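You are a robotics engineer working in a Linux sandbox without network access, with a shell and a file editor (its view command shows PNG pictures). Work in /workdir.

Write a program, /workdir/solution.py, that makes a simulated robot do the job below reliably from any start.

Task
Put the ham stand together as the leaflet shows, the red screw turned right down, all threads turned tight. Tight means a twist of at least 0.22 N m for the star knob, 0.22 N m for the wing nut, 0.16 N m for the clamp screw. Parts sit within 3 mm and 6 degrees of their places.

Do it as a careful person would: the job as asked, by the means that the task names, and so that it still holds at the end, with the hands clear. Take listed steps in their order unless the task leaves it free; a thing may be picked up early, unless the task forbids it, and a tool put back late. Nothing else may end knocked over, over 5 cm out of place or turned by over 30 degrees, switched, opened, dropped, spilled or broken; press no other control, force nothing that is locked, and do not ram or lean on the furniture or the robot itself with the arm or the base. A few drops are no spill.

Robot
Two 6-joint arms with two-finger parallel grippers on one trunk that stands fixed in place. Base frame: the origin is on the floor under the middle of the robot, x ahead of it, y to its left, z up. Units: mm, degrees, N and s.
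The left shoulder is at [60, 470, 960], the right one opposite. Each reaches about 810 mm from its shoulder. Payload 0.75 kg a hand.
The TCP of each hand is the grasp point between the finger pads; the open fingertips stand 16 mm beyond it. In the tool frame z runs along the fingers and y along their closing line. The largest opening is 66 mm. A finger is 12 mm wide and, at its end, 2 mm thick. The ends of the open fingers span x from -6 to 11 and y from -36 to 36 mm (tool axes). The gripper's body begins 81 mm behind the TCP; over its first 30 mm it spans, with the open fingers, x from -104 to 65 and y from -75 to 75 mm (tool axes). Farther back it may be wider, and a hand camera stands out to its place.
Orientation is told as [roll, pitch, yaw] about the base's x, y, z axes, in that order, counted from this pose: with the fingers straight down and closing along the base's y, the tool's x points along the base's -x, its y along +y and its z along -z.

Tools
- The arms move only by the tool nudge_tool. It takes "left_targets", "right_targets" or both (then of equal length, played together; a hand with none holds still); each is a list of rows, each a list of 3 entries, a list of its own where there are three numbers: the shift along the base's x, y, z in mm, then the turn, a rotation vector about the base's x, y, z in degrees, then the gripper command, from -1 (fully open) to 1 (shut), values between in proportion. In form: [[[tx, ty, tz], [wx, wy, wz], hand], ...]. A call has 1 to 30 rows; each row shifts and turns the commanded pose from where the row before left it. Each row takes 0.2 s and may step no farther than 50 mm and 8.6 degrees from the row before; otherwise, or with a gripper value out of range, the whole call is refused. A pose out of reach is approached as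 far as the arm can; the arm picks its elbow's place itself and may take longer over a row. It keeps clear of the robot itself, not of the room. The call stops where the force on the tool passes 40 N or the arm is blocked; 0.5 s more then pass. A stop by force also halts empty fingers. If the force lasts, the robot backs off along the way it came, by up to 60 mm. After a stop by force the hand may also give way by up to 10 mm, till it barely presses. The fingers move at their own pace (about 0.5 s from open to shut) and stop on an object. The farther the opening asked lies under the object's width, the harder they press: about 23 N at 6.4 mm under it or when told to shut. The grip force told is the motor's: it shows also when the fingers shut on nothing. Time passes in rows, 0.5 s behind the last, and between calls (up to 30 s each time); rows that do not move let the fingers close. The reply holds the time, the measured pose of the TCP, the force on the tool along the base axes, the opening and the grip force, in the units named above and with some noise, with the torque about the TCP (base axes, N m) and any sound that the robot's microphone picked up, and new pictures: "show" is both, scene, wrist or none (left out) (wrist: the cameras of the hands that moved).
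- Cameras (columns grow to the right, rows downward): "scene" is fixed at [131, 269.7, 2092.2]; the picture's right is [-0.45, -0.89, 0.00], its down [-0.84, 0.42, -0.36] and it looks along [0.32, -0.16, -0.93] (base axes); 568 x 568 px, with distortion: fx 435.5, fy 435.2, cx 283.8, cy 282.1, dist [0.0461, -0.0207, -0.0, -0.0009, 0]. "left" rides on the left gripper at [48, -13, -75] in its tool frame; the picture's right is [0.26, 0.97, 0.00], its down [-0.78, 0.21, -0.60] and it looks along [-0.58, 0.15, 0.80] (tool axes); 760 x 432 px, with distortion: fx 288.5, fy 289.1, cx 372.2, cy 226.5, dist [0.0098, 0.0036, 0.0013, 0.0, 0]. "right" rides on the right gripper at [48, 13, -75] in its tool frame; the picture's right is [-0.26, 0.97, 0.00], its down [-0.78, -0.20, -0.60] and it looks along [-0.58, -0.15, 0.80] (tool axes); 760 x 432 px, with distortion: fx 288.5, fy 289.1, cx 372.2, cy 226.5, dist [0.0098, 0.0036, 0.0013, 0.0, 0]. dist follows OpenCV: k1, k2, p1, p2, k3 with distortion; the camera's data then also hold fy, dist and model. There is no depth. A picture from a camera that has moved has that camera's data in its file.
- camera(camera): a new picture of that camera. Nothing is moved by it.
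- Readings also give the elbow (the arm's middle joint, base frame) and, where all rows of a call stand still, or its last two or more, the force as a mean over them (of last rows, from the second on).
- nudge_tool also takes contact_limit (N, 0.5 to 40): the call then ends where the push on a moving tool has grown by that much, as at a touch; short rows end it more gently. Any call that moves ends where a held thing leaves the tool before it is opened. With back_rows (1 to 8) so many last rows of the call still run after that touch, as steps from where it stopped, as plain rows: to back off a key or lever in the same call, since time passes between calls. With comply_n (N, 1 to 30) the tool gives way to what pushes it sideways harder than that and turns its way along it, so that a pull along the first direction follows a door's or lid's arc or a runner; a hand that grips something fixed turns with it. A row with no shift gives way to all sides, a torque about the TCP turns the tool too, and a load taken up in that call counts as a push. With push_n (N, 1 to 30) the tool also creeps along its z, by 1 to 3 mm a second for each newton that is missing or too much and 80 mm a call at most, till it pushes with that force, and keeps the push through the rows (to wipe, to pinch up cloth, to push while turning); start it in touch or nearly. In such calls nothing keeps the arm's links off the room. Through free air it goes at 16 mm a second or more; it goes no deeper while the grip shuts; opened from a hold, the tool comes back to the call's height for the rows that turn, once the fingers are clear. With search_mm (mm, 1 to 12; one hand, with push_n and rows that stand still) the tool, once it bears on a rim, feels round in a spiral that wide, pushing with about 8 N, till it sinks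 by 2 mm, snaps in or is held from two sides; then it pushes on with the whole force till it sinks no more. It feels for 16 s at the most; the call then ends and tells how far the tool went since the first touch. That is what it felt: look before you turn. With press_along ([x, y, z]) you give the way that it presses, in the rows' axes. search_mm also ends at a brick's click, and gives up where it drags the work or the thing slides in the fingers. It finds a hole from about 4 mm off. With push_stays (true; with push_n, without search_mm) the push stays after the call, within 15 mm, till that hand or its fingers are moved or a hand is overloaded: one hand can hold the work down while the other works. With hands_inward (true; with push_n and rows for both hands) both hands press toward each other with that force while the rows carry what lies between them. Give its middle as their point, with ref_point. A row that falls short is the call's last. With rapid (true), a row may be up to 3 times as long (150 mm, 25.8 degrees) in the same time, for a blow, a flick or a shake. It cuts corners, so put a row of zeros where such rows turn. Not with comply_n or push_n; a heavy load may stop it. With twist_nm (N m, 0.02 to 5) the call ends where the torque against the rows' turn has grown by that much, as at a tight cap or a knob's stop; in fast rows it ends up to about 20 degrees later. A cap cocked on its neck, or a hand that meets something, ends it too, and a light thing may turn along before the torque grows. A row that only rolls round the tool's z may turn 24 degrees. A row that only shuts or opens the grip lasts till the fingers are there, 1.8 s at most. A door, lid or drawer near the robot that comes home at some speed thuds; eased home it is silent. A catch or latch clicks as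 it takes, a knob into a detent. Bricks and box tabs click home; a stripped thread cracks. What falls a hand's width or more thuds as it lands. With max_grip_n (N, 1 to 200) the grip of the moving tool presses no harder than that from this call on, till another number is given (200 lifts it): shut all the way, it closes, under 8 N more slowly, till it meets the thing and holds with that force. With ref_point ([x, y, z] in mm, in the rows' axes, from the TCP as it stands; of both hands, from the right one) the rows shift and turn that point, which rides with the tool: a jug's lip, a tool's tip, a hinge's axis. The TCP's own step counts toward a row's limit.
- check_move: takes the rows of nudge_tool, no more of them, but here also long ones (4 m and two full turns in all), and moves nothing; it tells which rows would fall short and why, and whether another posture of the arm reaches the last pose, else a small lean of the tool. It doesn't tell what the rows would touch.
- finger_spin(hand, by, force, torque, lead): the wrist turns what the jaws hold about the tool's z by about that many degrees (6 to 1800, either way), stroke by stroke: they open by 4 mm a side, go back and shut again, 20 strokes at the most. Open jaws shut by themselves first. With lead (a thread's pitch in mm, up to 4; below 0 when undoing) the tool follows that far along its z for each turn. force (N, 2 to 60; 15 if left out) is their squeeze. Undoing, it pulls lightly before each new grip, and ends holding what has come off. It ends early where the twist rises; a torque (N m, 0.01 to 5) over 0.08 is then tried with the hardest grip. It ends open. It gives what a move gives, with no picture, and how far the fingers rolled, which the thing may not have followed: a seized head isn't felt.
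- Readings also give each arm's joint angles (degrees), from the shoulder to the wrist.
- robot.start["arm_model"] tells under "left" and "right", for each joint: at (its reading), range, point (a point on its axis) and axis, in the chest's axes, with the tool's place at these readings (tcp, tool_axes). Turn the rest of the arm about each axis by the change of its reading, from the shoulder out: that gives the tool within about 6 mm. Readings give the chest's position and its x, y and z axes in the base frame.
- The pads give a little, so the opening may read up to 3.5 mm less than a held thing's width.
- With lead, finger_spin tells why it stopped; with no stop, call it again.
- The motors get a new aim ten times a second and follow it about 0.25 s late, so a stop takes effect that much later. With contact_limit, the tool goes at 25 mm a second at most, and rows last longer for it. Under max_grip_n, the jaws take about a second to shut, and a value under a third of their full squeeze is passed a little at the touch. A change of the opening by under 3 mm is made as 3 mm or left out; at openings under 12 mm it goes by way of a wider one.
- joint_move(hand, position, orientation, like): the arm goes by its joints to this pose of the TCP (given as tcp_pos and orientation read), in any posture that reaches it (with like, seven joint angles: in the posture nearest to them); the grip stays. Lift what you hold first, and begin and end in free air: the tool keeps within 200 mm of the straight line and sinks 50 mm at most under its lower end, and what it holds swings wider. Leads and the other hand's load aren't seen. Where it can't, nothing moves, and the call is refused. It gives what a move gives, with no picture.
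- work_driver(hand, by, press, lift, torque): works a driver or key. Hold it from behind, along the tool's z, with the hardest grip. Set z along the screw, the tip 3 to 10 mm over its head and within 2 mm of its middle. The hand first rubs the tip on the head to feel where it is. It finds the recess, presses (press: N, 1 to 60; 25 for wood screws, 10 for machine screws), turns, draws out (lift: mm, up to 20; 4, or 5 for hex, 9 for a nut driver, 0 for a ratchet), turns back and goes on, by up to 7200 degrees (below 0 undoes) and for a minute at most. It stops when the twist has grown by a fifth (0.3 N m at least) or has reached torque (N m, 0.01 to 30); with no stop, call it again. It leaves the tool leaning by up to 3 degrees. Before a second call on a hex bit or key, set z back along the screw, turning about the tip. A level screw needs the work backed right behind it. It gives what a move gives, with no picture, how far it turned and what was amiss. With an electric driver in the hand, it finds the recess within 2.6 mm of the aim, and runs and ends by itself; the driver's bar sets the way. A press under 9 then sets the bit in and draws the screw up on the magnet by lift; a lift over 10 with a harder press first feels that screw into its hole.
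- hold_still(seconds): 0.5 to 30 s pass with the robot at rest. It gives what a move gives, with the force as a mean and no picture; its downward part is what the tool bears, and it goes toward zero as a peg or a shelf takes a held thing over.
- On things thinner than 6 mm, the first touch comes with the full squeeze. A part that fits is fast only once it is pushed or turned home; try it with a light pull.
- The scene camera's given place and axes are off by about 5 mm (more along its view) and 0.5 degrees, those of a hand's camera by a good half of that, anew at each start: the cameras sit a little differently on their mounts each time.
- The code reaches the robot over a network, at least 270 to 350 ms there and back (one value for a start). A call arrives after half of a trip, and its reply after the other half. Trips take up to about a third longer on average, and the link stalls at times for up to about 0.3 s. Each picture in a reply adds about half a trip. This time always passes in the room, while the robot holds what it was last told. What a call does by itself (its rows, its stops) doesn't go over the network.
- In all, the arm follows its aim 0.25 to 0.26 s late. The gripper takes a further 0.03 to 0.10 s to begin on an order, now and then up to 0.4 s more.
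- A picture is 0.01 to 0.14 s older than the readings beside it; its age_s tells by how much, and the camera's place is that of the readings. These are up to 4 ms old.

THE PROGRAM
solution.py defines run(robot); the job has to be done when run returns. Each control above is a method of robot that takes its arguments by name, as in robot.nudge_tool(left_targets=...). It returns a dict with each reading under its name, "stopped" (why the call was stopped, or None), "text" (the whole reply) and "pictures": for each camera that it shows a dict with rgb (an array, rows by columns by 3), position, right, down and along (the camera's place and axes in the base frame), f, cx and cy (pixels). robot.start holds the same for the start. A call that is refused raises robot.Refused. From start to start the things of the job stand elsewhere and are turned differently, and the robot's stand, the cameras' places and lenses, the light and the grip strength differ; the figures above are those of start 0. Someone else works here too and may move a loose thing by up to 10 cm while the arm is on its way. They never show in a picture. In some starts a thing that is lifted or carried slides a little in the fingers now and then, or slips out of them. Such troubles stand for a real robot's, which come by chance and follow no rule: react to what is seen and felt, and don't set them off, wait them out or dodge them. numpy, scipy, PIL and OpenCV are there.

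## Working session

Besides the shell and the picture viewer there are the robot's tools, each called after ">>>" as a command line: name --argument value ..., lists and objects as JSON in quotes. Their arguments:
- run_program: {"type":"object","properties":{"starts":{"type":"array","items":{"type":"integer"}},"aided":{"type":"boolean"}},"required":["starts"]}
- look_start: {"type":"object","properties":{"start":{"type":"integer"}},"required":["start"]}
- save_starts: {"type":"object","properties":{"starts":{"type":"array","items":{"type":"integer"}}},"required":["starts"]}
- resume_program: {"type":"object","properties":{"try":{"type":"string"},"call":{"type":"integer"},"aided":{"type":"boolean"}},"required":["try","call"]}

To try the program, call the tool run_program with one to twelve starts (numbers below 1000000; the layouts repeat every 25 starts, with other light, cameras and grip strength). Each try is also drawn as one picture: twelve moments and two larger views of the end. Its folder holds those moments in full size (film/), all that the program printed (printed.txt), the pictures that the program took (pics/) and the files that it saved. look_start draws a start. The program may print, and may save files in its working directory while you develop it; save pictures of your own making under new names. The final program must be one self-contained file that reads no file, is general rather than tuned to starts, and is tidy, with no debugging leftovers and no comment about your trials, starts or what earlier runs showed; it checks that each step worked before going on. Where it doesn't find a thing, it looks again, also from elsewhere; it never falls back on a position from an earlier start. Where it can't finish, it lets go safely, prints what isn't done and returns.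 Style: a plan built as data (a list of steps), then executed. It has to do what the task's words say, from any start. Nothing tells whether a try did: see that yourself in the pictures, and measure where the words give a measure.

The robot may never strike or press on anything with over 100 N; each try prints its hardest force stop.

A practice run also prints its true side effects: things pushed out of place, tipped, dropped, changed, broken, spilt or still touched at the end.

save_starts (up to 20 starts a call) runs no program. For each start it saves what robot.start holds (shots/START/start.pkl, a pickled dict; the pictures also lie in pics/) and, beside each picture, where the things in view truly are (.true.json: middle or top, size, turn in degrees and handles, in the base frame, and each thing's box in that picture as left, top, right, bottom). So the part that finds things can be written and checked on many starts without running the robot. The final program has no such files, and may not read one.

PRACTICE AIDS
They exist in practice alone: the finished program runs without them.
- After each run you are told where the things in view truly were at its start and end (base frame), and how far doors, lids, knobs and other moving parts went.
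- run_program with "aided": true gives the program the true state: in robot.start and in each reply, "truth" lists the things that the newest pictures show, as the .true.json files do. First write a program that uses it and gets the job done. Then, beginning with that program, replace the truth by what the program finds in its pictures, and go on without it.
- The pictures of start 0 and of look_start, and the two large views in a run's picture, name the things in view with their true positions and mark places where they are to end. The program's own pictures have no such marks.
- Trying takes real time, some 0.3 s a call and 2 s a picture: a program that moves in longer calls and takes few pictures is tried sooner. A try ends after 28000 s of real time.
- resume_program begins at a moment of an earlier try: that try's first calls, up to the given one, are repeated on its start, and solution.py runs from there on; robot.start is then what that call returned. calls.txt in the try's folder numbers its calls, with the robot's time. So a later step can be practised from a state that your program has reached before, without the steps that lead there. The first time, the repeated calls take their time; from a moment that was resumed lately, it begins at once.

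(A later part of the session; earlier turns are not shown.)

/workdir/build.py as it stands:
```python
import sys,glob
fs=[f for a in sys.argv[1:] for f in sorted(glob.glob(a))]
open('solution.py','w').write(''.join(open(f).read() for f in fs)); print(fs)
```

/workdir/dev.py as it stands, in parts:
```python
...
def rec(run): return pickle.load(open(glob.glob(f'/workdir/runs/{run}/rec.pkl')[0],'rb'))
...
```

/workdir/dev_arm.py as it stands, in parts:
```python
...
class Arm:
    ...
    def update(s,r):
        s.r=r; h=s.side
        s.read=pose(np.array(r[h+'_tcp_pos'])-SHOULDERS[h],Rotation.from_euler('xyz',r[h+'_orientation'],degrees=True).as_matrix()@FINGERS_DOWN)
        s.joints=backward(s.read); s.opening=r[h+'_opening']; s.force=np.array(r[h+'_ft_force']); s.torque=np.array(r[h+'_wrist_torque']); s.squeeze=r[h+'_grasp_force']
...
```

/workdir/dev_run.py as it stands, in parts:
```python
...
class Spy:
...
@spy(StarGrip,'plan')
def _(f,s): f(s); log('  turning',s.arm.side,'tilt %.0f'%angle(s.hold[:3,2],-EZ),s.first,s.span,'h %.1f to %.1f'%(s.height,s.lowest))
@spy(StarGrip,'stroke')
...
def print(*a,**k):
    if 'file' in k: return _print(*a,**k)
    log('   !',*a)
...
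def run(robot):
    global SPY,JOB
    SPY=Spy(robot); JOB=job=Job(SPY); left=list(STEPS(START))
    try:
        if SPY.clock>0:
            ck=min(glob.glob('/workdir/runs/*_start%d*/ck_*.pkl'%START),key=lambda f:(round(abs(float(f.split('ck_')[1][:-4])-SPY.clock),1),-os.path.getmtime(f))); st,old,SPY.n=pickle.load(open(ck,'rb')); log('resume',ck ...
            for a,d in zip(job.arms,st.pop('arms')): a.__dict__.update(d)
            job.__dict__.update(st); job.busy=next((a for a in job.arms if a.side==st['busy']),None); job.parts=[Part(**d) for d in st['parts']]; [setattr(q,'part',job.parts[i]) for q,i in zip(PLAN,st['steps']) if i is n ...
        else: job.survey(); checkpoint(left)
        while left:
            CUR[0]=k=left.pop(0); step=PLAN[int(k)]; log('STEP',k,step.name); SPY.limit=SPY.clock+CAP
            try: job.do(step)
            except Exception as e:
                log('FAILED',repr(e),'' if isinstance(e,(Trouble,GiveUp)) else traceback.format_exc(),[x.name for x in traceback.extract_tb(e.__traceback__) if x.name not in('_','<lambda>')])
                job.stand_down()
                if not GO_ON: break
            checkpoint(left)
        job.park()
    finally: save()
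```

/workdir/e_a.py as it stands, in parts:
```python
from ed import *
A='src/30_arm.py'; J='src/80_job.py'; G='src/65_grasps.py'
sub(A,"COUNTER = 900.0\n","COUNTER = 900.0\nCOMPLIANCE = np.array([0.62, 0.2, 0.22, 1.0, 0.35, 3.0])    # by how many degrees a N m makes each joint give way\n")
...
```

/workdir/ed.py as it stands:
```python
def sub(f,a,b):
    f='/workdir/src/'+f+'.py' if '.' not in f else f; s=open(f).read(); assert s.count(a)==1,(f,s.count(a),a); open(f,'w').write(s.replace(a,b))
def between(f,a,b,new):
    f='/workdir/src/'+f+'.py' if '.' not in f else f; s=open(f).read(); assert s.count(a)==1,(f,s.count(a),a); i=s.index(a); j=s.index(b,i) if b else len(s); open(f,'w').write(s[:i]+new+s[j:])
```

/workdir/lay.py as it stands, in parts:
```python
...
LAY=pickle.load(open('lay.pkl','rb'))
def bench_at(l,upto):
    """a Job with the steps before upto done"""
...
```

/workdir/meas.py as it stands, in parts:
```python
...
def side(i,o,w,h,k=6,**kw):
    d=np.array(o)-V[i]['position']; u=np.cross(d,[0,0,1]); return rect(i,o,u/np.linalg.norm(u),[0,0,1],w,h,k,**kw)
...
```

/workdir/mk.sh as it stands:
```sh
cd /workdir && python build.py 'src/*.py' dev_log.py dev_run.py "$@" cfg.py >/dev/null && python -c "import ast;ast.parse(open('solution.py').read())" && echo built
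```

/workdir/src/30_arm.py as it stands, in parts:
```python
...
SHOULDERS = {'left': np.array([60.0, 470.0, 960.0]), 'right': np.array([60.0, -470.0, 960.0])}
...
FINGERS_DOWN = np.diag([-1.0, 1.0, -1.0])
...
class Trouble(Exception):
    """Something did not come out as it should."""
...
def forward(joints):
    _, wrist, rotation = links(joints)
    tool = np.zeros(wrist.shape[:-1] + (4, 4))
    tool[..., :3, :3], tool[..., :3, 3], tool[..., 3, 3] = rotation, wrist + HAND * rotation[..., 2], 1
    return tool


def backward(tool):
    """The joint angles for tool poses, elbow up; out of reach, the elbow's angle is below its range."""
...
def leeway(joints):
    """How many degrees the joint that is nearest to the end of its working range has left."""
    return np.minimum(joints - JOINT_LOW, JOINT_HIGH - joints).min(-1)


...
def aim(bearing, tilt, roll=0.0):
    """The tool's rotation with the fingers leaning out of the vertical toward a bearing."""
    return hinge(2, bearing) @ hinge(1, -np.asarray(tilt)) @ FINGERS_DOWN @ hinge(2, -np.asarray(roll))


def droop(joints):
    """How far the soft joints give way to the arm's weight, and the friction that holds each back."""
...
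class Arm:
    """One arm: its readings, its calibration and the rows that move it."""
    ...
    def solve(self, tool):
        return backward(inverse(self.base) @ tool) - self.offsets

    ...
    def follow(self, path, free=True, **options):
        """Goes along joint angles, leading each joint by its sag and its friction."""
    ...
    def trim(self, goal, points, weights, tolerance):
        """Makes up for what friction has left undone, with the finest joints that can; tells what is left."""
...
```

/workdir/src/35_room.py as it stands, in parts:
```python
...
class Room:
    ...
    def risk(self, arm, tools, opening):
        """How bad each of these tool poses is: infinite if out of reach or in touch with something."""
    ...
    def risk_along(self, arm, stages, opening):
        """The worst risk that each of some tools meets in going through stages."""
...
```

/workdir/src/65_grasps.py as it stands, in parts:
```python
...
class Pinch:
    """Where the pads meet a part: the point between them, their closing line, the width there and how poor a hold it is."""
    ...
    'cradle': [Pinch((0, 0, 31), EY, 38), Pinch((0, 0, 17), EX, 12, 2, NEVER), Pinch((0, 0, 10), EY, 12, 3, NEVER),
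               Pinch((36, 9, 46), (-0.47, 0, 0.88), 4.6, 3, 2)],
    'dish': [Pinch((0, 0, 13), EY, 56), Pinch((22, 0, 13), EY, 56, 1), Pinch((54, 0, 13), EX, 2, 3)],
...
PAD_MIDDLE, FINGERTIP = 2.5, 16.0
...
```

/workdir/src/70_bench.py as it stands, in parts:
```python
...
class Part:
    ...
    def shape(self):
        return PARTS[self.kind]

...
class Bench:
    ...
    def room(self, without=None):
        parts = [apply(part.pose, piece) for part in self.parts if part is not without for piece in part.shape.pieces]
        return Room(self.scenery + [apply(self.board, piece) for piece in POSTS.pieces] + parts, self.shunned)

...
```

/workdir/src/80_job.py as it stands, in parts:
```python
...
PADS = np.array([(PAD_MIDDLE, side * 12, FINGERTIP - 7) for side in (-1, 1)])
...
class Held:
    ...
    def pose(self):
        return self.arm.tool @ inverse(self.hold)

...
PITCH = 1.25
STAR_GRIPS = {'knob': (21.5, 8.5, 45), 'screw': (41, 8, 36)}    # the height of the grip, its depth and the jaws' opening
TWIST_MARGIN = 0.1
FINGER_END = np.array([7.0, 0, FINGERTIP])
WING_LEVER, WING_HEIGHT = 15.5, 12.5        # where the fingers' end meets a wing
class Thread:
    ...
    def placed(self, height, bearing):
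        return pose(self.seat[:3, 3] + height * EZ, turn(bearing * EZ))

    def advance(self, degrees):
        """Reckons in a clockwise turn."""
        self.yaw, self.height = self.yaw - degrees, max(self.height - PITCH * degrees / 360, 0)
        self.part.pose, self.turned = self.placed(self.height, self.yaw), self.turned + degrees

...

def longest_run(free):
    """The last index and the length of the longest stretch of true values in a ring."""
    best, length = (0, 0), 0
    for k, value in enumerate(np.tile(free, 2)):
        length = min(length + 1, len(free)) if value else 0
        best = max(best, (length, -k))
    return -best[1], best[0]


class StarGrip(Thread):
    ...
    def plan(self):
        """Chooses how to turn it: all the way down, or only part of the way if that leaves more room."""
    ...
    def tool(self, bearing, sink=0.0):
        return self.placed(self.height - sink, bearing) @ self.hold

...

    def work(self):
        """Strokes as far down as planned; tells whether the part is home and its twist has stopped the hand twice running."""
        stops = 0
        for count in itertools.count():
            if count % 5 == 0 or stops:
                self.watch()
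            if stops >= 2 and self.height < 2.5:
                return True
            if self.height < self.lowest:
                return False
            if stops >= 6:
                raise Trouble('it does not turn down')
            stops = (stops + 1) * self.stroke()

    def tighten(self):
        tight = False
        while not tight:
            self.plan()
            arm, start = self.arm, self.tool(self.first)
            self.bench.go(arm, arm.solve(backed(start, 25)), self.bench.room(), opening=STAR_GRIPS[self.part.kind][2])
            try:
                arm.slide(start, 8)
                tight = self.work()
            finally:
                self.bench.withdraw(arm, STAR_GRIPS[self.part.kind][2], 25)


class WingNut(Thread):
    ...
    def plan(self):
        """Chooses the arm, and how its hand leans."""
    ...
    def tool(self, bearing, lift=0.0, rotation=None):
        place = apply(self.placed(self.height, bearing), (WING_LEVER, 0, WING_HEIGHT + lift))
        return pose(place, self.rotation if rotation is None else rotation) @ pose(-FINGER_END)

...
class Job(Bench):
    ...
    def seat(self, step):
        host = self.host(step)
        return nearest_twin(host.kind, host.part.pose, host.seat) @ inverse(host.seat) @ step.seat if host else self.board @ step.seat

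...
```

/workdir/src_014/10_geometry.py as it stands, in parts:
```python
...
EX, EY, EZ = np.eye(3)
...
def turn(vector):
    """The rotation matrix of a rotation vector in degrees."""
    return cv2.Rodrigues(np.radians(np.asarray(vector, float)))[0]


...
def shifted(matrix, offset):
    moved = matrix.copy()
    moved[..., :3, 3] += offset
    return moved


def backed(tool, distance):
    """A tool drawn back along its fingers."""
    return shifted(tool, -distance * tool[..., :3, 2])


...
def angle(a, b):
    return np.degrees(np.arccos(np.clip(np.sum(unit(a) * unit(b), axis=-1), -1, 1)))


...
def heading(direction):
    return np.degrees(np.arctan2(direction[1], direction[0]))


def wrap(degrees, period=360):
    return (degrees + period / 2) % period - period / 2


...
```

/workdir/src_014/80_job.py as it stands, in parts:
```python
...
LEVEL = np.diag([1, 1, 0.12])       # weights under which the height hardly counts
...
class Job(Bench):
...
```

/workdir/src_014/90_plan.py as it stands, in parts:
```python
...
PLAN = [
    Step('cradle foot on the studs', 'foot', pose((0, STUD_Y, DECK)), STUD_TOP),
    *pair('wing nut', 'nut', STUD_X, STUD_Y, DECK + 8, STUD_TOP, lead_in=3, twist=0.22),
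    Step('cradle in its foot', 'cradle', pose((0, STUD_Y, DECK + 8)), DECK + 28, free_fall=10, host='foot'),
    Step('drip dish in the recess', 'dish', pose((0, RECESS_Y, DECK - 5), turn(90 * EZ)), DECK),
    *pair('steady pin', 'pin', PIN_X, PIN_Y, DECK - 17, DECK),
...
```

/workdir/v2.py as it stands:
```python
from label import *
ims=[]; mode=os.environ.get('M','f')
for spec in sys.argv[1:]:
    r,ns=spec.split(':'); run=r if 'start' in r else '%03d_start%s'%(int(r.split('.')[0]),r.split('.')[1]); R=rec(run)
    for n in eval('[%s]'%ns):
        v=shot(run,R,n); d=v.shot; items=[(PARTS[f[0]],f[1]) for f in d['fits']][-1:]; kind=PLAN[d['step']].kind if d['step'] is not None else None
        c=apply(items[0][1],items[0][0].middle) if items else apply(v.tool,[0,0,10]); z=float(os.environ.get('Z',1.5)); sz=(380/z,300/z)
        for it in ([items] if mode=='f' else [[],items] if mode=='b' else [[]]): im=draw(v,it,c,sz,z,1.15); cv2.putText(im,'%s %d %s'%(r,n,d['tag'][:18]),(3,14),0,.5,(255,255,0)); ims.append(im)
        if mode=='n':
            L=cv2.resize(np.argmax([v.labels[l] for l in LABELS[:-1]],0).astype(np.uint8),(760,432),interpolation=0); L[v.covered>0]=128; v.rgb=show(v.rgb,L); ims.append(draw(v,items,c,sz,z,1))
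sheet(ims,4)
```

```bash
cd /workdir; export OPENBLAS_NUM_THREADS=1; python - <<'E'
from ed import *
sub('src/65_grasps.py',"Pinch((36, 9, 46), (-0.47, 0, 0.88), 4.6, 3, 2)","Pinch((36, 11, 47), (-0.45, 0, 0.89), 5, 3, 2)")
E
cat > tthr.py <<'E'
from lay import *
for l in (range(25) if sys.argv[1]=='all' else eval('[%s]'%sys.argv[1])):
    out=[]; t=time.time()
    for k,hs in ((1,[9]),(2,[9]),(15,[6.5]),(16,[6.5]),(17,[20.5])):
        if len(sys.argv)>2 and str(k) not in sys.argv[2].split(','): continue
        b=bench_at(l,k+1); st=PLAN[k]; st.part.pose=shifted(st.seat,hs[0]*EZ); T=(WingNut if k<3 else StarGrip)(b,st)
        try:
            if k<3: T.plan(); out.append('%s%.0f/%.0f'%(T.arm.side[0],angle(T.rotation[:,2],-EZ),heading(T.rotation[:,2])))
            else:
                s=''
                while T.height>0: T.plan(); s+=' %s%.0f:%d>%.1f'%(T.arm.side[0],angle(T.hold[:3,2],-EZ),T.span,T.lowest); T.height=T.lowest
                out.append(s)
        except Trouble as e: out.append('NONE')
    print(l,LAY[l]['W'][:2].astype(int),' |'.join(out),'%.0fs'%(time.time()-t),flush=True)
E
python tthr.py all; tail -2 train5.log
```

```text
0 [523   0] r20/20 |r20/20 | l54:105>0.0 | l36:120>0.0 | l42:110>12.5 l36:60>8.5 l42:60>4.5 l30:40>0.5 l30:50>0.0 4s
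1 [473   0] r20/20 |r20/20 | l48:120>0.0 | l54:180>0.0 | l36:120>12.5 l24:105>8.5 l24:60>4.5 l30:60>0.5 l24:60>0.0 4s
2 [423 100] r20/70 |r20/70 | l30:175>0.0 | l0:180>0.0 | l0:180>0.0 1s
3 [473  50] r20/20 |r20/70 | l36:120>0.0 | l36:180>0.0 | l36:100>12.5 l24:120>8.5 l18:60>4.5 l18:60>0.5 l12:60>0.0 4s
4 [423 -50] r20/20 |r20/20 | l42:120>0.0 | l42:170>0.0 | l30:120>12.5 l24:110>8.5 l36:60>4.5 l30:55>0.5 l24:55>0.0 4s
5 [423 100] r20/70 |r20/70 | l18:175>0.0 | l0:180>0.0 | l0:180>0.0 1s
6 [423 100] r20/70 |r20/70 | l30:175>0.0 | l0:180>0.0 | l0:180>0.0 1s
7 [573  50] r35/40 |r20/20 | l48:60>2.5 l48:60>0.0 | l42:120>0.0 | l54:115>16.5 l36:60>12.5 l42:60>8.5 l42:50>4.5 l42:50>0.5 l36:40>0.0 5s
8 [473   0] r20/20 |r20/20 | l42:120>0.0 | l42:175>0.0 | l30:120>12.5 l24:110>8.5 l24:60>4.5 l24:60>0.5 l24:60>0.0 4s
9 [423   0] r20/20 |r20/70 | l30:120>0.0 | l6:180>0.0 | l18:120>12.5 l18:120>4.5 l12:60>0.5 l12:60>0.0 3s
10 [473 100] r25/70 |r20/70 | l48:160>0.0 | l0:180>0.0 | l12:105>0.0 1s
11 [373 100] r20/70 |r20/70 | l0:180>0.0 | l0:180>0.0 | l0:180>0.0 1s
12 [473   0] r20/20 |r20/20 | l48:120>0.0 | l42:170>0.0 | l36:120>12.5 l24:105>8.5 l24:60>4.5 l30:60>0.5 l24:55>0.0 4s
13 [523 -50] r20/20 |r20/20 | l48:60>2.5 l48:60>0.0 | l48:120>0.0 |NONE 5s
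14 [423 100] r20/70 |r20/70 | l24:175>0.0 | l0:180>0.0 | l0:180>0.0 1s
15 [423 100] r20/70 |r20/70 | l24:175>0.0 | l0:180>0.0 | l0:180>0.0 1s
16 [523 -50] r20/20 |r20/20 | l48:60>2.5 l48:60>0.0 | l48:120>0.0 |NONE 6s
17 [423  50] r20/20 |r20/70 | l48:165>0.0 | l0:180>0.0 | l42:180>12.5 l12:100>0.0 2s
18 [473   0] r20/20 |r20/20 | l48:120>0.0 | l54:180>0.0 | l36:120>12.5 l24:105>8.5 l24:60>4.5 l30:60>0.5 l24:60>0.0 4s
19 [373 200] l20/-70 |l20/-70 | l0:180>0.0 | l0:180>0.0 | l0:180>0.0 1s
20 [423  50] r20/20 |r20/70 | l48:175>0.0 | l0:180>0.0 | l6:180>0.0 1s
21 [523   0] r20/20 |r20/20 | l54:110>0.0 | l36:120>0.0 | l42:110>12.5 l36:60>8.5 l42:60>4.5 l42:55>0.5 l36:45>0.0 4s
22 [523  50] r30/40 |r20/20 | l48:115>0.0 | l54:170>0.0 | l42:120>12.5 l24:60>8.5 l30:60>4.5 l30:60>0.5 l24:55>0.0 4s
23 [473   0] r20/20 |r20/20 | l48:120>0.0 | l54:175>0.0 | l36:120>12.5 l30:115>8.5 l30:60>4.5 l30:60>0.5 l24:55>0.0 4s
24 [423 100] r20/70 |r20/70 | l18:175>0.0 | l0:180>0.0 | l0:180>0.0 1s
params 205871
2000 [0.681  0.0418] [0.2312 0.0146] 500
```

```bash
cd /workdir; export OPENBLAS_NUM_THREADS=1; cat > t1.py <<'E'
from lay import *
for l in (13,7,21):
  b=bench_at(l,18); st=PLAN[17]; room=b.room(st.part); B=np.arange(0,360,10)
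  for h in (0,4):
    for (height,depth,opening) in ((41,8,36),(40,5,34)):
      print(l,'h',h,height,depth,opening)
      for arm in b.arms[:1]:
        for tilt in (18,24,30,36,42,48,54,60):
            hold = pose(height * EZ, aim(0, tilt)) @ pose((-PAD_MIDDLE, 0, depth - FINGERTIP))
            tools=np.array([pose(st.seat[:3,3]+h*EZ,turn(x*EZ))@hold for x in np.arange(-120,61,5)]); r=room.risk(arm,tools,opening); lee=leeway(arm.solve(tools))
            if h==0: print('  %2d'%tilt,''.join('.' if q<=0 else '#' if x==np.inf else '%x'%min(int(x),15) for x,q in zip(r,lee)))
E
python t1.py | head -60
```

```text
13 h 0 41 8 36
  18 .....................................
  24 .....................................
  30 ...........####75321225..............
  36 ........7#########42111114...........
  42 ......7557########554210012..........
  48 .....6344############6310237#........
  54 ....65244#############64246###.......
  60 ...#54244##############424####.......
13 h 0 40 5 34
  18 .....................................
  24 .....................................
  30 ...........####75422225..............
  36 ........757######643211114...........
  42 ......5354#########43211112..........
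  48 .....42245###########6420247#........
  54 ....622246#############424####.......
  60 ...9522244#############626####.......
13 h 4 41 8 36
13 h 4 40 5 34
7 h 0 41 8 36
  18 .....................................
  24 .....................................
  30 ............###75321111113...........
  36 ..........########42110000124........
  42 ........67########554210001256.......
  48 .......65############6310136###......
  54 ......354#############64246#####.....
  60 .....7244##############424#######....
7 h 0 40 5 34
  18 .....................................
  24 .....................................
  30 ............###75321111113...........
  36 ..........8######643110001125........
  42 ........65#########43210011235.......
  48 .......355###########6410246###......
  54 ......3246#############424######.....
  60 .....52244#############626#######....
7 h 4 41 8 36
7 h 4 40 5 34
21 h 0 41 8 36
  18 .....................................
  24 ..........####75221111123............
  30 .......887#####6432000001113.........
  36 ......654#########421000001125.......
  42 .....55456########5542100012457......
  48 ....55344############6310136####.....
  54 ...#54244#############64246#####.....
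  60 ...#44244##############424#######....
21 h 0 40 5 34
  18 .....................................
  24 ..........98##75322111123............
  30 .......7657####6432100000113.........
  36 ......34446######6431000001126.......
  42 .....32244#########43210001235#......
  48 ....522245###########6410146####.....
  54 ...8522246#############424######.....
  60 ...5422244#############626#######....
21 h 4 41 8 36
21 h 4 40 5 34
```

```bash
cd /workdir; export OPENBLAS_NUM_THREADS=1; cat > e_b.py <<'E'
from ed import *
J='src/80_job.py'; D='dev_run.py'
between(J,"def longest_run(free):","    def work(self):",'''def crossings(costs, longest):
    """The cheapest ways of growing length along a ring of rows, swerving by a column a row at most: their costs and cells."""
    totals, columns = [costs], np.arange(costs.shape[1])
    swerves = np.where(abs(columns[:, None] - columns) > 1, np.inf, 0.1 * abs(columns[:, None] - columns))
    for _ in range(longest):
        totals.append(costs + np.roll((totals[-1][:, None] + swerves).min(-1), 1, 0))
        cells = [np.unravel_index(totals[-1].argmin(), costs.shape)]
        for total in totals[-2::-1]:
            row, column = cells[-1]
            cells.append((row - 1, (total[row - 1] + swerves[column]).argmin()))
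        yield totals[-1].min(), tuple(np.transpose(cells))


class StarGrip(Thread):
    """A leaning hand swings round the thread's axis, between two bearings: clockwise shut, and back open."""

    def plan(self):
        """Chooses how to turn it: all the way down, or only part of the way if that leaves more room."""
        for self.lowest in [0] + [height for height in (4, 8, 12) if height < self.height - 2]:
            cost, self.arm, self.holds = min(self.options(), key=lambda option: option[0])
            if cost < 9:
                return
        if cost == np.inf:
            raise Trouble('there is no room to turn it')

    def options(self):
        """Ways to turn it: their cost, the arm and the tool's poses in the seat's frame, were the part down."""
        room, tilts, (height, depth, opening) = self.bench.room(self.part), np.arange(-60, 61, 4), STAR_GRIPS[self.part.kind]
        holds = np.array([[pose(height * EZ, aim(bearing, tilt)) @ pose((-PAD_MIDDLE, 0, depth - FINGERTIP)) for tilt in tilts]
                          for bearing in np.arange(0, 360, SWING)])
        low, high = (self.placed(up, 0) @ holds.reshape(-1, 4, 4) for up in (self.lowest, self.height))
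        for arm in self.bench.arms:
            risks = room.risk_along(arm, [low, high, backed(high, 25)], opening).reshape(holds.shape[:2])
            for cost, cells in list(crossings((risks / 6) ** 2 + (tilts / 150) ** 2, 24))[4:]:
                span = SWING * (len(cells[0]) - 1)
                yield cost + 600 / span + (55 / span) ** 6, arm, holds[cells]

    @property
    def tools(self):
        return self.placed(self.height, 0) @ self.holds

    def stroke(self):
        """Grips, turns, lets go and swings back; tells whether the twist stopped it."""
        arm, opening, tools, stopped = self.arm, self.arm.width, self.tools, False
        sinking = np.minimum(np.arange(len(tools)) * SWING * PITCH / 360, self.height)
        arm.trim(tools[0], PADS, LEVEL, 1.0)
        arm.width = 0
        try:
            arm.follow(arm.solve(shifted(tools, -np.outer(sinking, EZ)))[1:], free=False, wait=True, twist_nm=self.step.twist + TWIST_MARGIN)
        except Stopped as stop:
            stopped = not stop.is_slip
        turned = 90 + wrap(heading(tools[0, :3, 1]) - heading(arm.tool[:3, 1]) - 90)
        self.advance(turned)
        arm.width = opening
        arm.follow(arm.solve(self.tools[:max(round(turned / SWING), 1)][::-1]), wait=True)
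        return stopped

''')
sub(J,"TWIST_MARGIN = 0.1\n","SWING = 7.5                                 # degrees a row\nTWIST_MARGIN = 0.1\n")
sub(J,"arm, start = self.arm, self.tool(self.first)","arm, start = self.arm, self.tools[0]")
sub(J,"'screw': (41, 8, 36)","'screw': (40.5, 7, 35)")
sub(D,"'tilt %.0f'%angle(s.hold[:3,2],-EZ),s.first,s.span,","'tilt',angle(s.holds[[0,-1],:3,2],-EZ).round(),'span',SWING*(len(s.holds)-1),")
sub('tthr.py',"s+=' %s%.0f:%d>%.1f'%(T.arm.side[0],angle(T.hold[:3,2],-EZ),T.span,T.lowest)","s+=' %s%.0f-%.0f:%d(%.0f)>%d'%(T.arm.side[0],*angle(T.holds[[0,-1],:3,2],-EZ),SWING*(len(T.holds)-1),b.room(st.part).risk(T.arm,T.placed(T.lowest,0)@T.holds,STAR_GRIPS[st.kind][2]).max(),T.lowest)")
E
python e_b.py; sh mk.sh; python tthr.py 0,1,2,3,4,7,9,10,13,17,19,22 15,16,17
```

```text
built
0 [523   0]  l56-52:105(1)>0 | l40-40:135(1)>0 | l44-44:112(2)>12 l44-28:75(3)>8 l40-28:75(5)>4 l40-24:67(5)>0 2s
1 [473   0]  l44-48:120(1)>0 | l24-24:142(1)>0 | l40-28:120(3)>8 l36-16:82(3)>4 l32-16:82(5)>0 1s
2 [423 100]  l20-20:157(1)>0 | l4-4:180(0)>0 | l8-8:105(2)>0 1s
3 [473  50]  l40-40:120(1)>0 | l20-20:165(1)>0 | l28-16:82(4)>0 1s
4 [423 -50]  l40-48:120(1)>0 | l24-24:142(1)>0 | l40-28:120(3)>8 l36-16:82(5)>4 l32-16:75(5)>0 2s
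7 [573  50]  l56-60:97(2)>0 | l40-40:120(1)>0 | l52-36:90(3)>12 l44-36:75(5)>8 l44-32:67(5)>4 l40-28:60(5)>0 2s
9 [423   0]  l36-36:135(1)>0 | l16-16:180(1)>0 | l24-12:90(5)>0 1s
10 [473 100]  l32-36:142(1)>0 | l4-4:180(0)>0 | l12-8:97(2)>0 1s
13 [523 -50]  l52-56:90(3)>0 | l40-48:120(1)>0 | l52-44:97(3)>12 l48-36:67(5)>8 l48-32:60(5)>4 l44-32:45(5)>0 2s
17 [423  50]  l28-32:142(1)>0 | l8-8:180(0)>0 | l20-8:97(3)>0 1s
19 [373 200]  l0-0:180(0)>0 | l0-0:180(0)>0 | l4-4:105(2)>0 1s
22 [523  50]  l48-48:112(1)>0 | l28-32:142(1)>0 | l40-24:90(3)>8 l36-20:82(4)>4 l32-20:75(4)>0 1s
```

```bash
cd /workdir; export OPENBLAS_NUM_THREADS=1; cat > cfg.py <<'E'
GO_ON=False; CAP=500
def STEPS(s): return [0,1,2]
E
sh mk.sh; sed -n 124,128p runs/016_start8/calls.txt | cut -c1-150; (nice python tplan.py all > tplan.log 2>&1 &)
```

```text
built
124 277.9 s nudge_tool
125 278.2 s camera
126 279.7 s nudge_tool
127 282.2 s nudge_tool
128 282.5 s camera
```

>>> resume_program --try "016_start8" --call 126 --aided true

```text
start 8: the program crashed; ended at 280 s after 0 calls; force stops 0; side effects: none; picture: runs/017_start8/film.png
truly, at the start (base frame, mm): column foot ring middle [408.0, 270.0, 913.0], turned -90.0 degrees; turned column middle [626.0, 359.0, 940.0], turned -56.0 degrees; spacer sleeve middle [631.0, 283.0, 915.0], turned 132.0 degrees; steady pin middle [543.0, -270.0, 946.0], turned -90.0 degrees; column foot ring middle [607.0, 489.0, 905.0], turned 104.0 degrees; turned column middle [666.0, 99.0, 940.0], turned 91.0 degrees; spacer sleeve middle [430.0, 497.0, 923.0], turned -103.0 degrees; steady pin middle [543.0, -325.0, 946.0], turned -90.0 degrees; notched yoke middle [476.0, 305.0, 922.0], turned -90.0 degrees; clamp bar middle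 [476.0, 470.0, 921.0], turned -90.0 degrees; cradle foot middle [471.0, -310.0, 929.0], turned -90.0 degrees; ham cradle middle [516.0, -501.0, 936.0], turned 116.0 degrees; drip dish middle [376.0, -433.0, 917.0], turned 85.0 degrees; star knob middle [548.0, 539.0, 921.0], turned 131.0 degrees; wing nut middle [356.0, -332.0, 908.0], turned 145.0 degrees; star knob middle [486.0, 579.0, 913.0], turned -62.0 degrees
truly, at the end (base frame, mm): column foot ring middle [408.0, 270.0, 913.0], turned -90.0 degrees; turned column middle [626.0, 359.0, 940.0], turned -56.0 degrees; spacer sleeve middle [631.0, 283.0, 915.0], turned 132.0 degrees; steady pin middle [543.0, -270.0, 946.0], turned -90.0 degrees; column foot ring middle [607.0, 489.0, 905.0], turned 104.0 degrees; turned column middle [666.0, 99.0, 940.0], turned 91.0 degrees; spacer sleeve middle [430.0, 497.0, 923.0], turned -103.0 degrees; steady pin middle [543.0, -325.0, 946.0], turned -90.0 degrees; notched yoke middle [476.0, 305.0, 922.0], turned -90.0 degrees; clamp bar middle [476.0, 470.0, 921.0], turned -90.0 degrees; cradle foot middle [472.0, -144.0, 947.0], turned -180.0 degrees; ham cradle middle [516.0, -501.0, 936.0], turned 116.0 degrees; drip dish middle [376.0, -433.0, 917.0], turned 85.0 degrees; star knob middle [548.0, 539.0, 921.0], turned 131.0 degrees; wing nut middle [356.0, -332.0, 908.0], turned 145.0 degrees; star knob middle [486.0, 579.0, 913.0], turned -62.0 degrees
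Traceback (most recent call last):
  File "solution.py", line 4011, in run
    SPY=Spy(robot); JOB=job=Job(SPY); left=list(STEPS(START))
                            ~~~^^^^^
  File "solution.py", line 1580, in __init__
    self.arms = [Arm(robot, side) for side in SHOULDERS]
                 ~~~^^^^^^^^^^^^^
  File "solution.py", line 432, in __init__
    self.given_mount = inverse(forward(self.joints)) @ self.camera_pose(robot.start['pictures'][side])
                                                                        ~~~~~~~~~~~~~~~~~~~~~~~^^^^^^
KeyError: 'left'
```

```bash
cd /workdir; export OPENBLAS_NUM_THREADS=1; python - <<'E'
from ed import *
D='dev_run.py'
sub(D,"SPY=Spy(robot); JOB=job=Job(SPY); left","SPY=Spy(robot); JOB=job=Job(SPY) if not SPY.clock else Job.__new__(Job); left")
sub(D,"            for a,d in zip(job.arms,st.pop('arms')): a.__dict__.update(d)","            job.arms=[Arm.__new__(Arm) for _ in 'lr']\n            for a,d in zip(job.arms,st.pop('arms')): a.__dict__.update(d); a.robot=SPY")
E
sh mk.sh
```

```text
built
```

>>> resume_program --try "016_start8" --call 126 --aided true

```text
start 8: the program ran to its end; ended at 804 s after 344 calls; force stops 0; side effects: none; picture: runs/018_start8/film.png
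truly, at the start (base frame, mm): column foot ring middle [408.0, 270.0, 913.0], turned -90.0 degrees; turned column middle [626.0, 359.0, 940.0], turned -56.0 degrees; spacer sleeve middle [631.0, 283.0, 915.0], turned 132.0 degrees; steady pin middle [543.0, -270.0, 946.0], turned -90.0 degrees; column foot ring middle [607.0, 489.0, 905.0], turned 104.0 degrees; turned column middle [666.0, 99.0, 940.0], turned 91.0 degrees; spacer sleeve middle [430.0, 497.0, 923.0], turned -103.0 degrees; steady pin middle [543.0, -325.0, 946.0], turned -90.0 degrees; notched yoke middle [476.0, 305.0, 922.0], turned -90.0 degrees; clamp bar middle [476.0, 470.0, 921.0], turned -90.0 degrees; cradle foot middle [471.0, -310.0, 929.0], turned -90.0 degrees; ham cradle middle [516.0, -501.0, 936.0], turned 116.0 degrees; drip dish middle [376.0, -433.0, 917.0], turned 85.0 degrees; star knob middle [548.0, 539.0, 921.0], turned 131.0 degrees; wing nut middle [356.0, -332.0, 908.0], turned 145.0 degrees; star knob middle [486.0, 579.0, 913.0], turned -62.0 degrees
truly, at the end (base frame, mm): column foot ring middle [407.0, 270.0, 913.0], turned -90.0 degrees; turned column middle [626.0, 359.0, 940.0], turned -56.0 degrees; spacer sleeve middle [631.0, 283.0, 915.0], turned 132.0 degrees; steady pin middle [542.0, -270.0, 946.0], turned -90.0 degrees; column foot ring middle [607.0, 489.0, 905.0], turned 104.0 degrees; turned column middle [666.0, 99.0, 940.0], turned 91.0 degrees; spacer sleeve middle [430.0, 497.0, 923.0], turned -103.0 degrees; steady pin middle [542.0, -325.0, 946.0], turned -90.0 degrees; notched yoke middle [476.0, 305.0, 922.0], turned -90.0 degrees; clamp bar middle [476.0, 470.0, 921.0], turned -90.0 degrees; cradle foot middle [471.0, -145.0, 947.0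], turned 180.0 degrees; ham cradle middle [515.0, -501.0, 936.0], turned 116.0 degrees; drip dish middle [375.0, -433.0, 917.0], turned 85.0 degrees; star knob middle [548.0, 539.0, 921.0], turned 131.0 degrees; wing nut middle [356.0, -332.0, 908.0], turned 145.0 degrees; star knob middle [486.0, 579.0, 913.0], turned -62.0 degrees
[163 356]    ! far wing nut: a pin beside it seems to have been moved
[187 398]    ! far wing nut: the part is not where it was
[469 797] FAILED GiveUp('DEV time cap')  ['run', 'do', 'tighten', 'watch', 'look', 'f']
```

```bash
cd /workdir; cut -c1-330 runs/018_start8/log.txt; cat tplan.log | cut -c1-300
```

```text
[126 280] resume /workdir/runs/016_start8/ck_279.7.pkl
[126 280] STEP 1 far wing nut
[130 287]   board [ 0.  -0.4 -0.6] yaw -0.05
[132 299]   locate v2 True moved 2.4 0.54/0.48 truth+7.1-111.1+0.8 tilt 89/90
[135 309]   locate v3 True moved 1.9 0.66/0.70 truth-0.1-0.9+0.1 tilt 90/90
[135 309]   pick right at [-124. -221.    8.] cost 18.2 pinch 1 tilt 0 hold (2.5 14.5 5.0|-0 127 -127)
[148 325]   hold v4 open 9.6/10.0 shift(tool) [-0.1 -0.1 -0.1] [ 0.  0. -0.] 0.57/0.86 truth+0.1-0.9+0.5 tilt 90/90
[150 330]   hold v5 open 9.6/10.0 shift(tool) [0.1 0.1 0.2] [-0. -0.  0.] 0.66/0.80 truth+1.3-1.4-0.5 tilt 32/32
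[150 330]   put down (-73.8 -270.2 13.2|27 22 78) fall 0.00 cost 16.7
[152 334]   let go at (-74.3 -269.9 11.8|26 22 78) F [ 0.1 -1.5  4.8]
[157 343]   locate v6 True moved 5.0 0.70/0.80 truth-38.3-60.9-9.9 tilt 89/0
[159 348]   locate v7 True moved 1.3 0.63/0.75 truth-39.0-60.9-9.6 tilt 89/0
[163 356]   locate v9 True moved 3.5 0.60/0.72 truth-0.6+0.3+0.5 tilt 0/2
[163 356]    ! far wing nut: a pin beside it seems to have been moved
[165 360]   locate v10 True moved 0.7 0.60/0.69 truth+1.1+0.1-0.3 tilt 0/0
[168 370]   locate v11 True moved 1.4 0.68/0.71 truth-39.2-61.0-9.9 tilt 89/3
[168 370]   pick right at [ -78. -271.   18.] cost 7.2 pinch 0 tilt 10 hold (4.1 0.0 18.6|-0 -173 -0)
[178 382]   hold v12 open 14.8/16.0 shift(tool) [-0.5 -0.1 -0.3] [ 0. -0.  1.] 0.66/0.80 truth-39.0-61.5-38.4 tilt 89/2
[180 386]   hold v13 open 14.8/16.0 shift(tool) [ 0.1 -0.   0. ] [ 0. -0.  0.] 0.67/0.80 truth-42.3-61.3-33.5 tilt 89/1
[180 386]   put down (-75.0 -270.0 8.0|-0 -0 -100) fall 3.00 cost 15.4
[182 390]   let go at (-75.0 -268.9 11.1|-0 0 -100) F [-0.1  0.8  1.1]
[187 398]   locate v14 False moved 0.0 0.00/0.00 truth-42.0-62.0-9.8 tilt 89/0
[187 398]    ! far wing nut: the part is not where it was
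[201 430] spot 4 views; odd [('nut', array([ -76., -269.,   18.]), 'truth+1.3+0.0+0.4 tilt 0/0')] missing []
[203 436]   locate v22 True moved 1.8 0.72/0.84 truth-40.4-62.9-9.4 tilt 89/5
[205 443]   locate v23 True moved 2.9 0.58/0.77 truth+0.5+0.4-0.2 tilt 0/3
[205 443]   pick right at [ -75. -269.   18.] cost 7.2 pinch 0 tilt 8 hold (4.1 0.0 18.6|-0 -173 -0)
[221 462]   hold v24 open 15.1/16.0 shift(tool) [-0.5 -0.3 -0.3] [-0. -0.  0.] 0.64/0.83 truth+0.5+0.0-0.9 tilt 1/3
[223 469]   hold v25 open 15.1/16.0 shift(tool) [-0.   0.2  0. ] [-0. -0. -0.] 0.57/0.75 truth-160.6-187.1-79.4 tilt 89/0
[223 469]   board [-0.9 -0.2 -0.5] yaw 0.16
[233 483]   enter True calls 10 tilt 8 off (0.6 -0.2 -3.2|1 1 0) F [-2.  -2.3  6.3]
[234 483]   hold v26 open 14.8/16.0 shift(tool) [ 0.4 -0.1  0.2] [0. 0. 0.] 0.59/0.76 truth-160.3-187.2-50.7 tilt 89/1
[235 486]   let go at (43.4 -144.8 48.6|-1 -0 145) F [-3.7 -5.6  0.4]
[242 497]   confirm v28 True 0.81/0.83 (-0.5 -0.1 8.1|-1 0 145) truth+0.5+0.1-0.2 tilt 0/0
[242 497]   turning right tilt 20 bearing 70 h 8.1
[244 501]   thread v29 z 8.1->7.9 yaw 145->144 0.55/0.74 truth+0.5+0.1+0.0 tilt 0/0
[257 518]   spin 31 44 44 43 30 25 31 38 12 2 r 9.2..16.4 z 19.8..24.9 end -113
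[261 523]   thread v30 z 6.8->6.9 yaw 178->-131 0.60/0.80 truth-0.5+0.1+1.0 tilt 0/0
[266 531]   spin 12 1 r 15.4..17.1 z 16.6..16.7 end -109
[268 534]   press -121 r15.2 z17.4 F-2,-5,0 | -160 r11.0 z19.6 F4,-4,4
[272 538]   thread v31 z 6.7->7.8 yaw 177->168 0.56/0.73 truth-0.5+0.1+0.1 tilt 0/0
[288 559]   spin 14 27 45 41 44 27 15 17 18 31 44 6 1 r 8.1..15.7 z 17.7..22.4 end -116
[290 562]   press -123 r12.8 z19.8 F3,-3,2 | -178 r8.9 z20.4 F4,-5,3
[294 567]   thread v32 z 6.5->7.0 yaw 172->165 0.52/0.69 truth-0.5+0.1-0.1 tilt 0/0
[308 586]   spin 18 29 44 47 50 25 29 35 32 7 4 r 8.2..16.5 z 18.4..22.5 end -116
[310 589]   press -125 r12.3 z19.5 F-0,-4,-0 | -178 r9.9 z20.7 F2,-6,3
[314 593]   thread v33 z 5.8->6.6 yaw 174->167 0.49/0.69 truth-0.5+0.1+0.3 tilt 0/0
[328 612]   spin 26 47 55 49 27 23 31 27 16 2 2 r 9.1..16.9 z 20.9..22.7 end -107
[330 614]   press -111 r13.3 z20.9 F-1,-5,4 | -163 r9.9 z19.4 F5,-3,4
[334 619]   thread v34 z 5.4->5.2 yaw -172->179 0.50/0.71 truth-0.5+0.1+0.7 tilt 0/0
[344 633]   spin 21 25 46 51 45 11 14 r 8.1..16.4 z 16.5..20.1 end 8
[349 640]   press 8 r13.9 z17.7 F0,5,8 | 3 r13.7 z17.0 F-2,7,8 | -7 r13.2 z16.3 F-0,8,10 | -25 r11.7 z15.8 F-5,8,7 | -42 r9.9 z16.1 F7,7,6
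[353 644]   thread v35 z 4.4->4.4 yaw -61->-83 0.56/0.74 truth-0.5-0.9+1.5 tilt 0/0
[360 654]   spin 33 21 5 2 r 14.5..17.9 z 19.1..20.4 end 70
[362 657]   press 62 r17.8 z19.1 F-3,2,5 | -33 r41.7 z16.8 F-5,-3,-2
[366 662]   thread v36 z 4.1->4.8 yaw 175->159 0.46/0.70 truth-0.5-0.9+0.1 tilt 0/0
[380 681]   spin 31 43 42 47 26 23 28 45 22 0 0 r 8.6..17.0 z 14.5..19.5 end -111
[382 684]   press -116 r15.2 z18.1 F-0,-3,2 | -165 r11.1 z18.2 F7,-5,3
[386 688]   thread v37 z 3.6->3.7 yaw 179->170 0.48/0.67 truth-0.5-0.9+1.2 tilt 0/0
[404 712]   spin 24 31 42 35 43 20 27 39 66 57 43 33 19 11 6 r 8.0..18.0 z 15.4..20.5 end 74
[406 715]   press 61 r17.8 z17.6 F-0,3,8 | -35 r41.0 z12.9 F-6,-3,-0
[410 720]   thread v38 z 1.9->2.9 yaw 2->-24 0.46/0.66 truth-0.5-0.9+1.0 tilt 0/0
[423 737]   spin 20 32 44 44 49 25 35 48 13 1 r 8.6..18.1 z 15.9..20.0 end -113
[425 740]   press -116 r16.9 z15.3 F4,-3,5 | -161 r13.2 z17.3 F2,-5,2
[429 744]   thread v39 z 1.7->1.8 yaw -1->-10 0.42/0.66 truth-1.5-0.9+1.2 tilt 0/0
[443 763]   spin 35 54 43 44 23 23 25 33 38 8 0 r 8.3..17.1 z 12.7..18.8 end -114
[445 766]   press -123 r10.7 z15.8 F0,-4,2 | 170 r8.3 z15.2 F5,-5,4
[449 770]   thread v40 z 0.5->1.1 yaw -3->-7 0.38/0.63 truth-1.5-0.9+1.8 tilt 0/0
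[464 790]   spin 21 30 47 50 43 21 20 22 35 31 5 4 r 8.9..15.7 z 13.9..19.5 end -116
[466 793]   press -121 r13.5 z15.9 F-3,-6,2 | -173 r10.6 z15.7 F2,-6,3
[469 797] FAILED GiveUp('DEV time cap')  ['run', 'do', 'tighten', 'watch', 'look', 'f']
26 [473   0]  26s
38 [523 -50] nut^80:33 r1~20>Ut32(-75,-270) r0; cradle^90:14 r1>S(-75,-390) r3; 13s
25 [523   0] dish:16 r2>U(-75,-390) r2; ring:23 l1n; 17s
27 [423 100] cradle:22 r3~14; 23s
28 [473  50] cradle:24 r3~20>U(-75,-270) r0; 19s
29 [423 -50] knob^180:13 l2>S(-75,270) l1; 21s
30 [423 100] cradle^90:14 r1>S(-75,-270) r3; 23s
31 [423 100] dish:12 r0>U(0,-55) l0; 23s
32 [573  50] nut^90:inf NOPICK(inf); cradle:12 r3>U(-75,-270) r0; dish:60 r0>U!(-75,-270) r0>U!(-75,-270) r0>U!(-75,-270) r0>U!(-75,-270) r0>U!(-75,-270) r0>U!(-75,-270); 35s
33 [473   0]  17s
34 [423   0]  21s
35 [473 100] cradle:12 r0~14; dish:13 r1>U(0,-55) l0; 22s
36 [373 100] bar:26 l3~14>U(-30,330) l1; 21s
37 [473   0] knob^180:14 l2>S(-75,270) l1; 22s
39 [423 100]  24s
40 [423 100] nut:inf NOPICK(inf); yoke:13 l2>U(-30,390) l1; knob^172:13 l2>S(-75,270) l1; 28s
41 [523 -50] cradle^90:15 r1>S(-75,-270) r3; 18s
42 [423  50] bar:21 l3n>U(-30,270) l1; 23s
43 [473   0] nut^128:29 r1~14>Ut32(-75,-390) r0; 18s
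44 [373 200] yoke^90:16 l4>S(-30,330) l3; 25s
45 [423  50] nut^90:29 r1~20>Ut32(-75,-270) r0; 23s
46 [523   0]  14s
47 [523  50] dish:14 r0>U(-75,-390) r2; 14s
48 [473   0] dish:27 r1~24>U(0,-55) r0; 20s
49 [423 100]  24s
```

```bash
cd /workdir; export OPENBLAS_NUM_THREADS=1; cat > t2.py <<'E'
from dev import *
R=rec(sys.argv[1]); a,b=map(int,sys.argv[2:4]); C=None
for n,name,k,r in R['log']:
    if name!='nudge_tool': continue
    h='right' if 'right_targets' in k else 'left'
    T=pose(np.array(r[h+'_tcp_pos'])-SHOULDERS[h],Rotation.from_euler('xyz',r[h+'_orientation'],degrees=True).as_matrix()@FINGERS_DOWN); q=backward(T)
    if n<a-1: continue
    if C is None: C=forward(q-droop(q)[0]); q0=q; T0=T; continue
    for s,w,g in k[h+'_targets']: C=pose(C[:3,3]+s,turn(w)@C[:3,:3])
    if n<=b: print(n,len(k[h+'_targets']),'moved',(T-T0)[:3,3].round(1),'lag mm',(C-forward(q-droop(q)[0]))[:3,3].round(1),'lag q',(backward(C)-q+droop(q)[0]).round(1),'F',r[h+'_ft_force'],r[h+'_wrist_torque'],r['stopped'] or '')
    T0=T
print(q0)
E
python t2.py 018_start8 291 311; python t2.py 018_start8 341 350
```

```text
291 1 moved [0.3 0.3 0.1] lag mm [ 22.5 -25.8   6.4] lag q [-3.1 -0.2 -0.7 -1.1 -0.7 -0.4] F [-1.0, -1.5, -0.3] [0.0, 0.05, -0.01] 
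292 4 moved [-5.4 -4.2 15.7] lag mm [ 21.  -23.   17.8] lag q [-2.7 -1.  -1.4 -1.5 -0.3  0.3] F [0.1, 0.1, -2.7] [0.02, -0.04, 0.01] 
293 4 moved [19.1 17.9  5.2] lag mm [ 22.2 -21.2   3.2] lag q [-2.4  0.6 -1.6 -1.6 -0.4  0.2] F [-5.8, -4.1, -2.8] [0.05, -0.03, 0.06] 
295 4 moved [-15.4 -24.3 -10.6] lag mm [ 23.7 -28.4  12.9] lag q [-3.4 -0.6 -1.1 -1.1 -0.4 -0.6] F [6.5, 3.4, 0.4] [-0.03, 0.01, -0.02] 
296 3 moved [  1.5  -1.3 -10.3] lag mm [ 24.4 -28.5   0.2] lag q [-3.4  0.6 -1.1 -1.1 -0.3 -0.5] F [0.9, 0.8, 1.4] [-0.06, 0.07, -0.05] 
297 2 moved [-2.8  7.1 -0.1] lag mm [ 21.  -20.3   4.7] lag q [-2.5  0.3 -1.2 -1.3 -0.6  0.1] F [-3.5, -3.0, -0.6] [0.01, 0.06, 0.05] 
298 2 moved [2.1 4.3 0. ] lag mm [ 19.  -16.9   4.3] lag q [-2.   0.4 -1.4 -1.3 -0.4  0.5] F [-4.1, -4.1, -0.5] [-0.03, -0.08, 0.02] 
299 2 moved [2.  4.1 0.6] lag mm [ 19.4 -16.7   3.6] lag q [-2.   0.8 -2.  -1.5  0.1  0.5] F [-3.7, -3.6, -0.3] [-0.03, 0.0, 0.04] 
300 2 moved [ 2.1  9.8 -1.1] lag mm [ 23.5 -22.    4.5] lag q [-2.6  0.7 -1.9 -1.6 -0.   0.5] F [-4.4, -3.4, -1.2] [-0.06, -0.07, 0.05] 
301 2 moved [11.7  0.4 -1.4] lag mm [ 26.6 -27.1   5.5] lag q [-3.2  0.7 -2.2 -1.5  0.2 -0.4] F [-6.2, -3.7, -1.6] [0.08, 0.01, 0.0] 
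302 2 moved [ 9.7 -9.1  1.3] lag mm [ 25.2 -26.2   4.1] lag q [-3.1  0.8 -2.1 -1.1  0.  -0.6] F [-5.8, -2.8, -1.2] [0.0, -0.04, -0.07] 
303 2 moved [-2.5 -6.8  0.5] lag mm [ 24.1 -34.   10.6] lag q [-3.7 -0.6 -0.8 -1.4 -0.1 -0.7] F [8.1, 6.1, 1.7] [0.01, 0.0, -0.01] 
304 2 moved [-4.7 -4.6  0.4] lag mm [ 24.2 -34.4  10. ] lag q [-3.8 -0.7 -0.7 -1.4 -0.2 -0.7] F [7.6, 7.5, 2.3] [0.01, -0.01, -0.04] 
305 2 moved [-6.2 -1.7  0.4] lag mm [ 20.6 -31.6   9. ] lag q [-3.3 -0.8 -0.4 -1.7  0.  -0.8] F [9.6, 7.1, 1.8] [0.01, 0.04, -0.04] 
306 2 moved [-6.  -3.4  1.3] lag mm [ 17.5 -26.5   7.5] lag q [-2.8 -0.8 -0.2 -1.4 -0.2  0.3] F [7.8, 4.2, 2.9] [0.03, -0.07, 0.05] 
307 2 moved [-2.  -0.6 -0.7] lag mm [ 13.3 -20.    8.1] lag q [-2.1 -0.8 -0.1 -1.2 -0.2  0.1] F [8.2, 2.8, 2.2] [0.01, 0.0, 0.06] 
308 2 moved [-1.4 -0.9 -0.5] lag mm [ 13.8 -17.3   8.7] lag q [-1.9 -0.6 -0.5 -1.1 -0.2 -0. ] F [8.5, 2.6, 0.6] [-0.01, -0.03, 0.02] 
309 3 moved [-0.1  3.4 -1.8] lag mm [ 11.9 -10.1   1.6] lag q [-1.4  0.4 -1.  -0.4 -0.2 -0.8] F [-0.3, -4.3, -0.5] [-0.09, -0.01, -0.02] 
310 3 moved [-2.9  9.6  1.3] lag mm [2.  0.1 1.3] lag q [-0.1  0.2 -0.4  0.1 -0.  -0. ] F [1.9, -5.8, 2.7] [-0.12, -0.07, 0.07] 
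311 1 moved [-0.7  0.9  3.1] lag mm [ 24.7 -27.    5.6] lag q [-3.3 -0.1 -0.6 -1.2 -1.1 -0.4] F [-3.7, -2.8, -1.5] [0.03, -0.06, -0.06] 
[ 31.16  28.72  66.81  14.33  68.26 -45.46]
341 2 moved [12.   3.5 -0.5] lag mm [ 2.7 -4.5  0.1] lag q [-0.6  0.1 -0.2  0.1  0.4 -0.5] F [-2.6, -1.7, -0.5] [0.0, 0.05, -0.02] 
342 2 moved [10.7 -5.5 -0.6] lag mm [ 2.9 -5.2  0.5] lag q [-0.8  0.2 -0.5  0.6  0.7 -0.8] F [-6.4, -3.2, -1.9] [0.02, -0.02, -0.07] 
343 2 moved [-0.2 -3.7  0.4] lag mm [  2.9 -14.7   7.3] lag q [-1.4 -1.4  0.9 -0.   0.6 -0.8] F [6.9, 6.2, 2.3] [-0.01, 0.03, -0.04] 
344 2 moved [-0.6 -3.7  0.1] lag mm [  2.6 -13.9   7.1] lag q [-1.4 -1.   0.3 -0.   1.2 -0.5] F [8.0, 6.6, 2.5] [-0.03, 0.01, -0.02] 
345 3 moved [ 0.8  0.1 -0.4] lag mm [  7.9 -20.1 -10.5] lag q [-1.8  0.6  0.4 -1.1  1.  -0.2] F [0.5, 5.0, 7.7] [0.03, 0.08, -0.01] 
346 3 moved [ 0.  -1.2 -0.7] lag mm [ 15.3 -32.4 -11.6] lag q [-3.1  0.8  0.3 -1.6  1.2 -0.2] F [-1.6, 6.7, 8.2] [0.09, 0.01, -0.1] 
347 3 moved [-0.6 -2.2 -0.7] lag mm [ 19.4 -41.3 -12.9] lag q [-4.   0.8  0.4 -1.8  1.3 -0.4] F [-0.5, 8.4, 10.0] [0.1, 0.04, -0.06] 
348 3 moved [-2.4 -3.1 -0.5] lag mm [ 19.1 -42.6 -14.6] lag q [-4.2  0.9  0.5 -1.8  1.4 -0.6] F [-4.6, 8.4, 6.6] [0.16, -0.03, -0.11] 
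349 3 moved [-3.1 -1.7  0.3] lag mm [  2.4 -18.6  -2.6] lag q [-1.7 -0.6  1.1 -0.4  1.3 -0.6] F [7.4, 7.4, 5.8] [-0.04, -0.03, -0.02] 
350 1 moved [ 0.7 -0.2  3.7] lag mm [ 0.4 -3.2  1. ] lag q [-0.4 -0.2  0.2  0.1  0.3 -0.6] F [-2.6, -1.8, -0.1] [-0.05, 0.08, -0.01] 
[ 32.63  31.22  62.58  12.78  70.94 -43.1 ]
```

```bash
cd /workdir; export OPENBLAS_NUM_THREADS=1; rm -f view/*.png; python - <<'E'
from dev import *
R=rec('018_start8')
for s in R['shots']:
    if s['no']>=27: print(s['no'],[(t['centre'],t.get('turn',t.get('turned')),t['tilt']) for t in s['truth'] if t['name']=='wing nut' and t['centre'][1]>-170], end='; ')
print([t for t in s['truth'] if t['name']=='wing nut'][0])
E
Z=2 M=f python v2.py 18.8:29,30,32,35,37,38,39,40
```

```text
27 []; 28 [([517.0, -145.0, 958.0], None, 0)]; 29 [([517.0, -145.0, 958.0], None, 0)]; 30 [([516.0, -145.0, 958.0], None, 0)]; 31 [([516.0, -145.0, 958.0], None, 0)]; 32 [([516.0, -145.0, 957.0], None, 0)]; 33 [([516.0, -145.0, 957.0], None, 0)]; 34 [([516.0, -145.0, 956.0], None, 0)]; 35 [([516.0, -146.0, 956.0], None, 0)]; 36 [([516.0, -146.0, 955.0], None, 0)]; 37 [([516.0, -146.0, 955.0], None, 0)]; 38 [([516.0, -146.0, 954.0], None, 0)]; 39 [([515.0, -146.0, 953.0], None, 0)]; 40 [([515.0, -146.0, 953.0], None, 0)]; {'name': 'wing nut', 'centre': [515.0, -146.0, 953.0], 'size': [40.0, 16.0, 20.0], 'yaw': -6.0, 'tilt': 0, 'foot_top_z': [943.0, 963.0]}
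```

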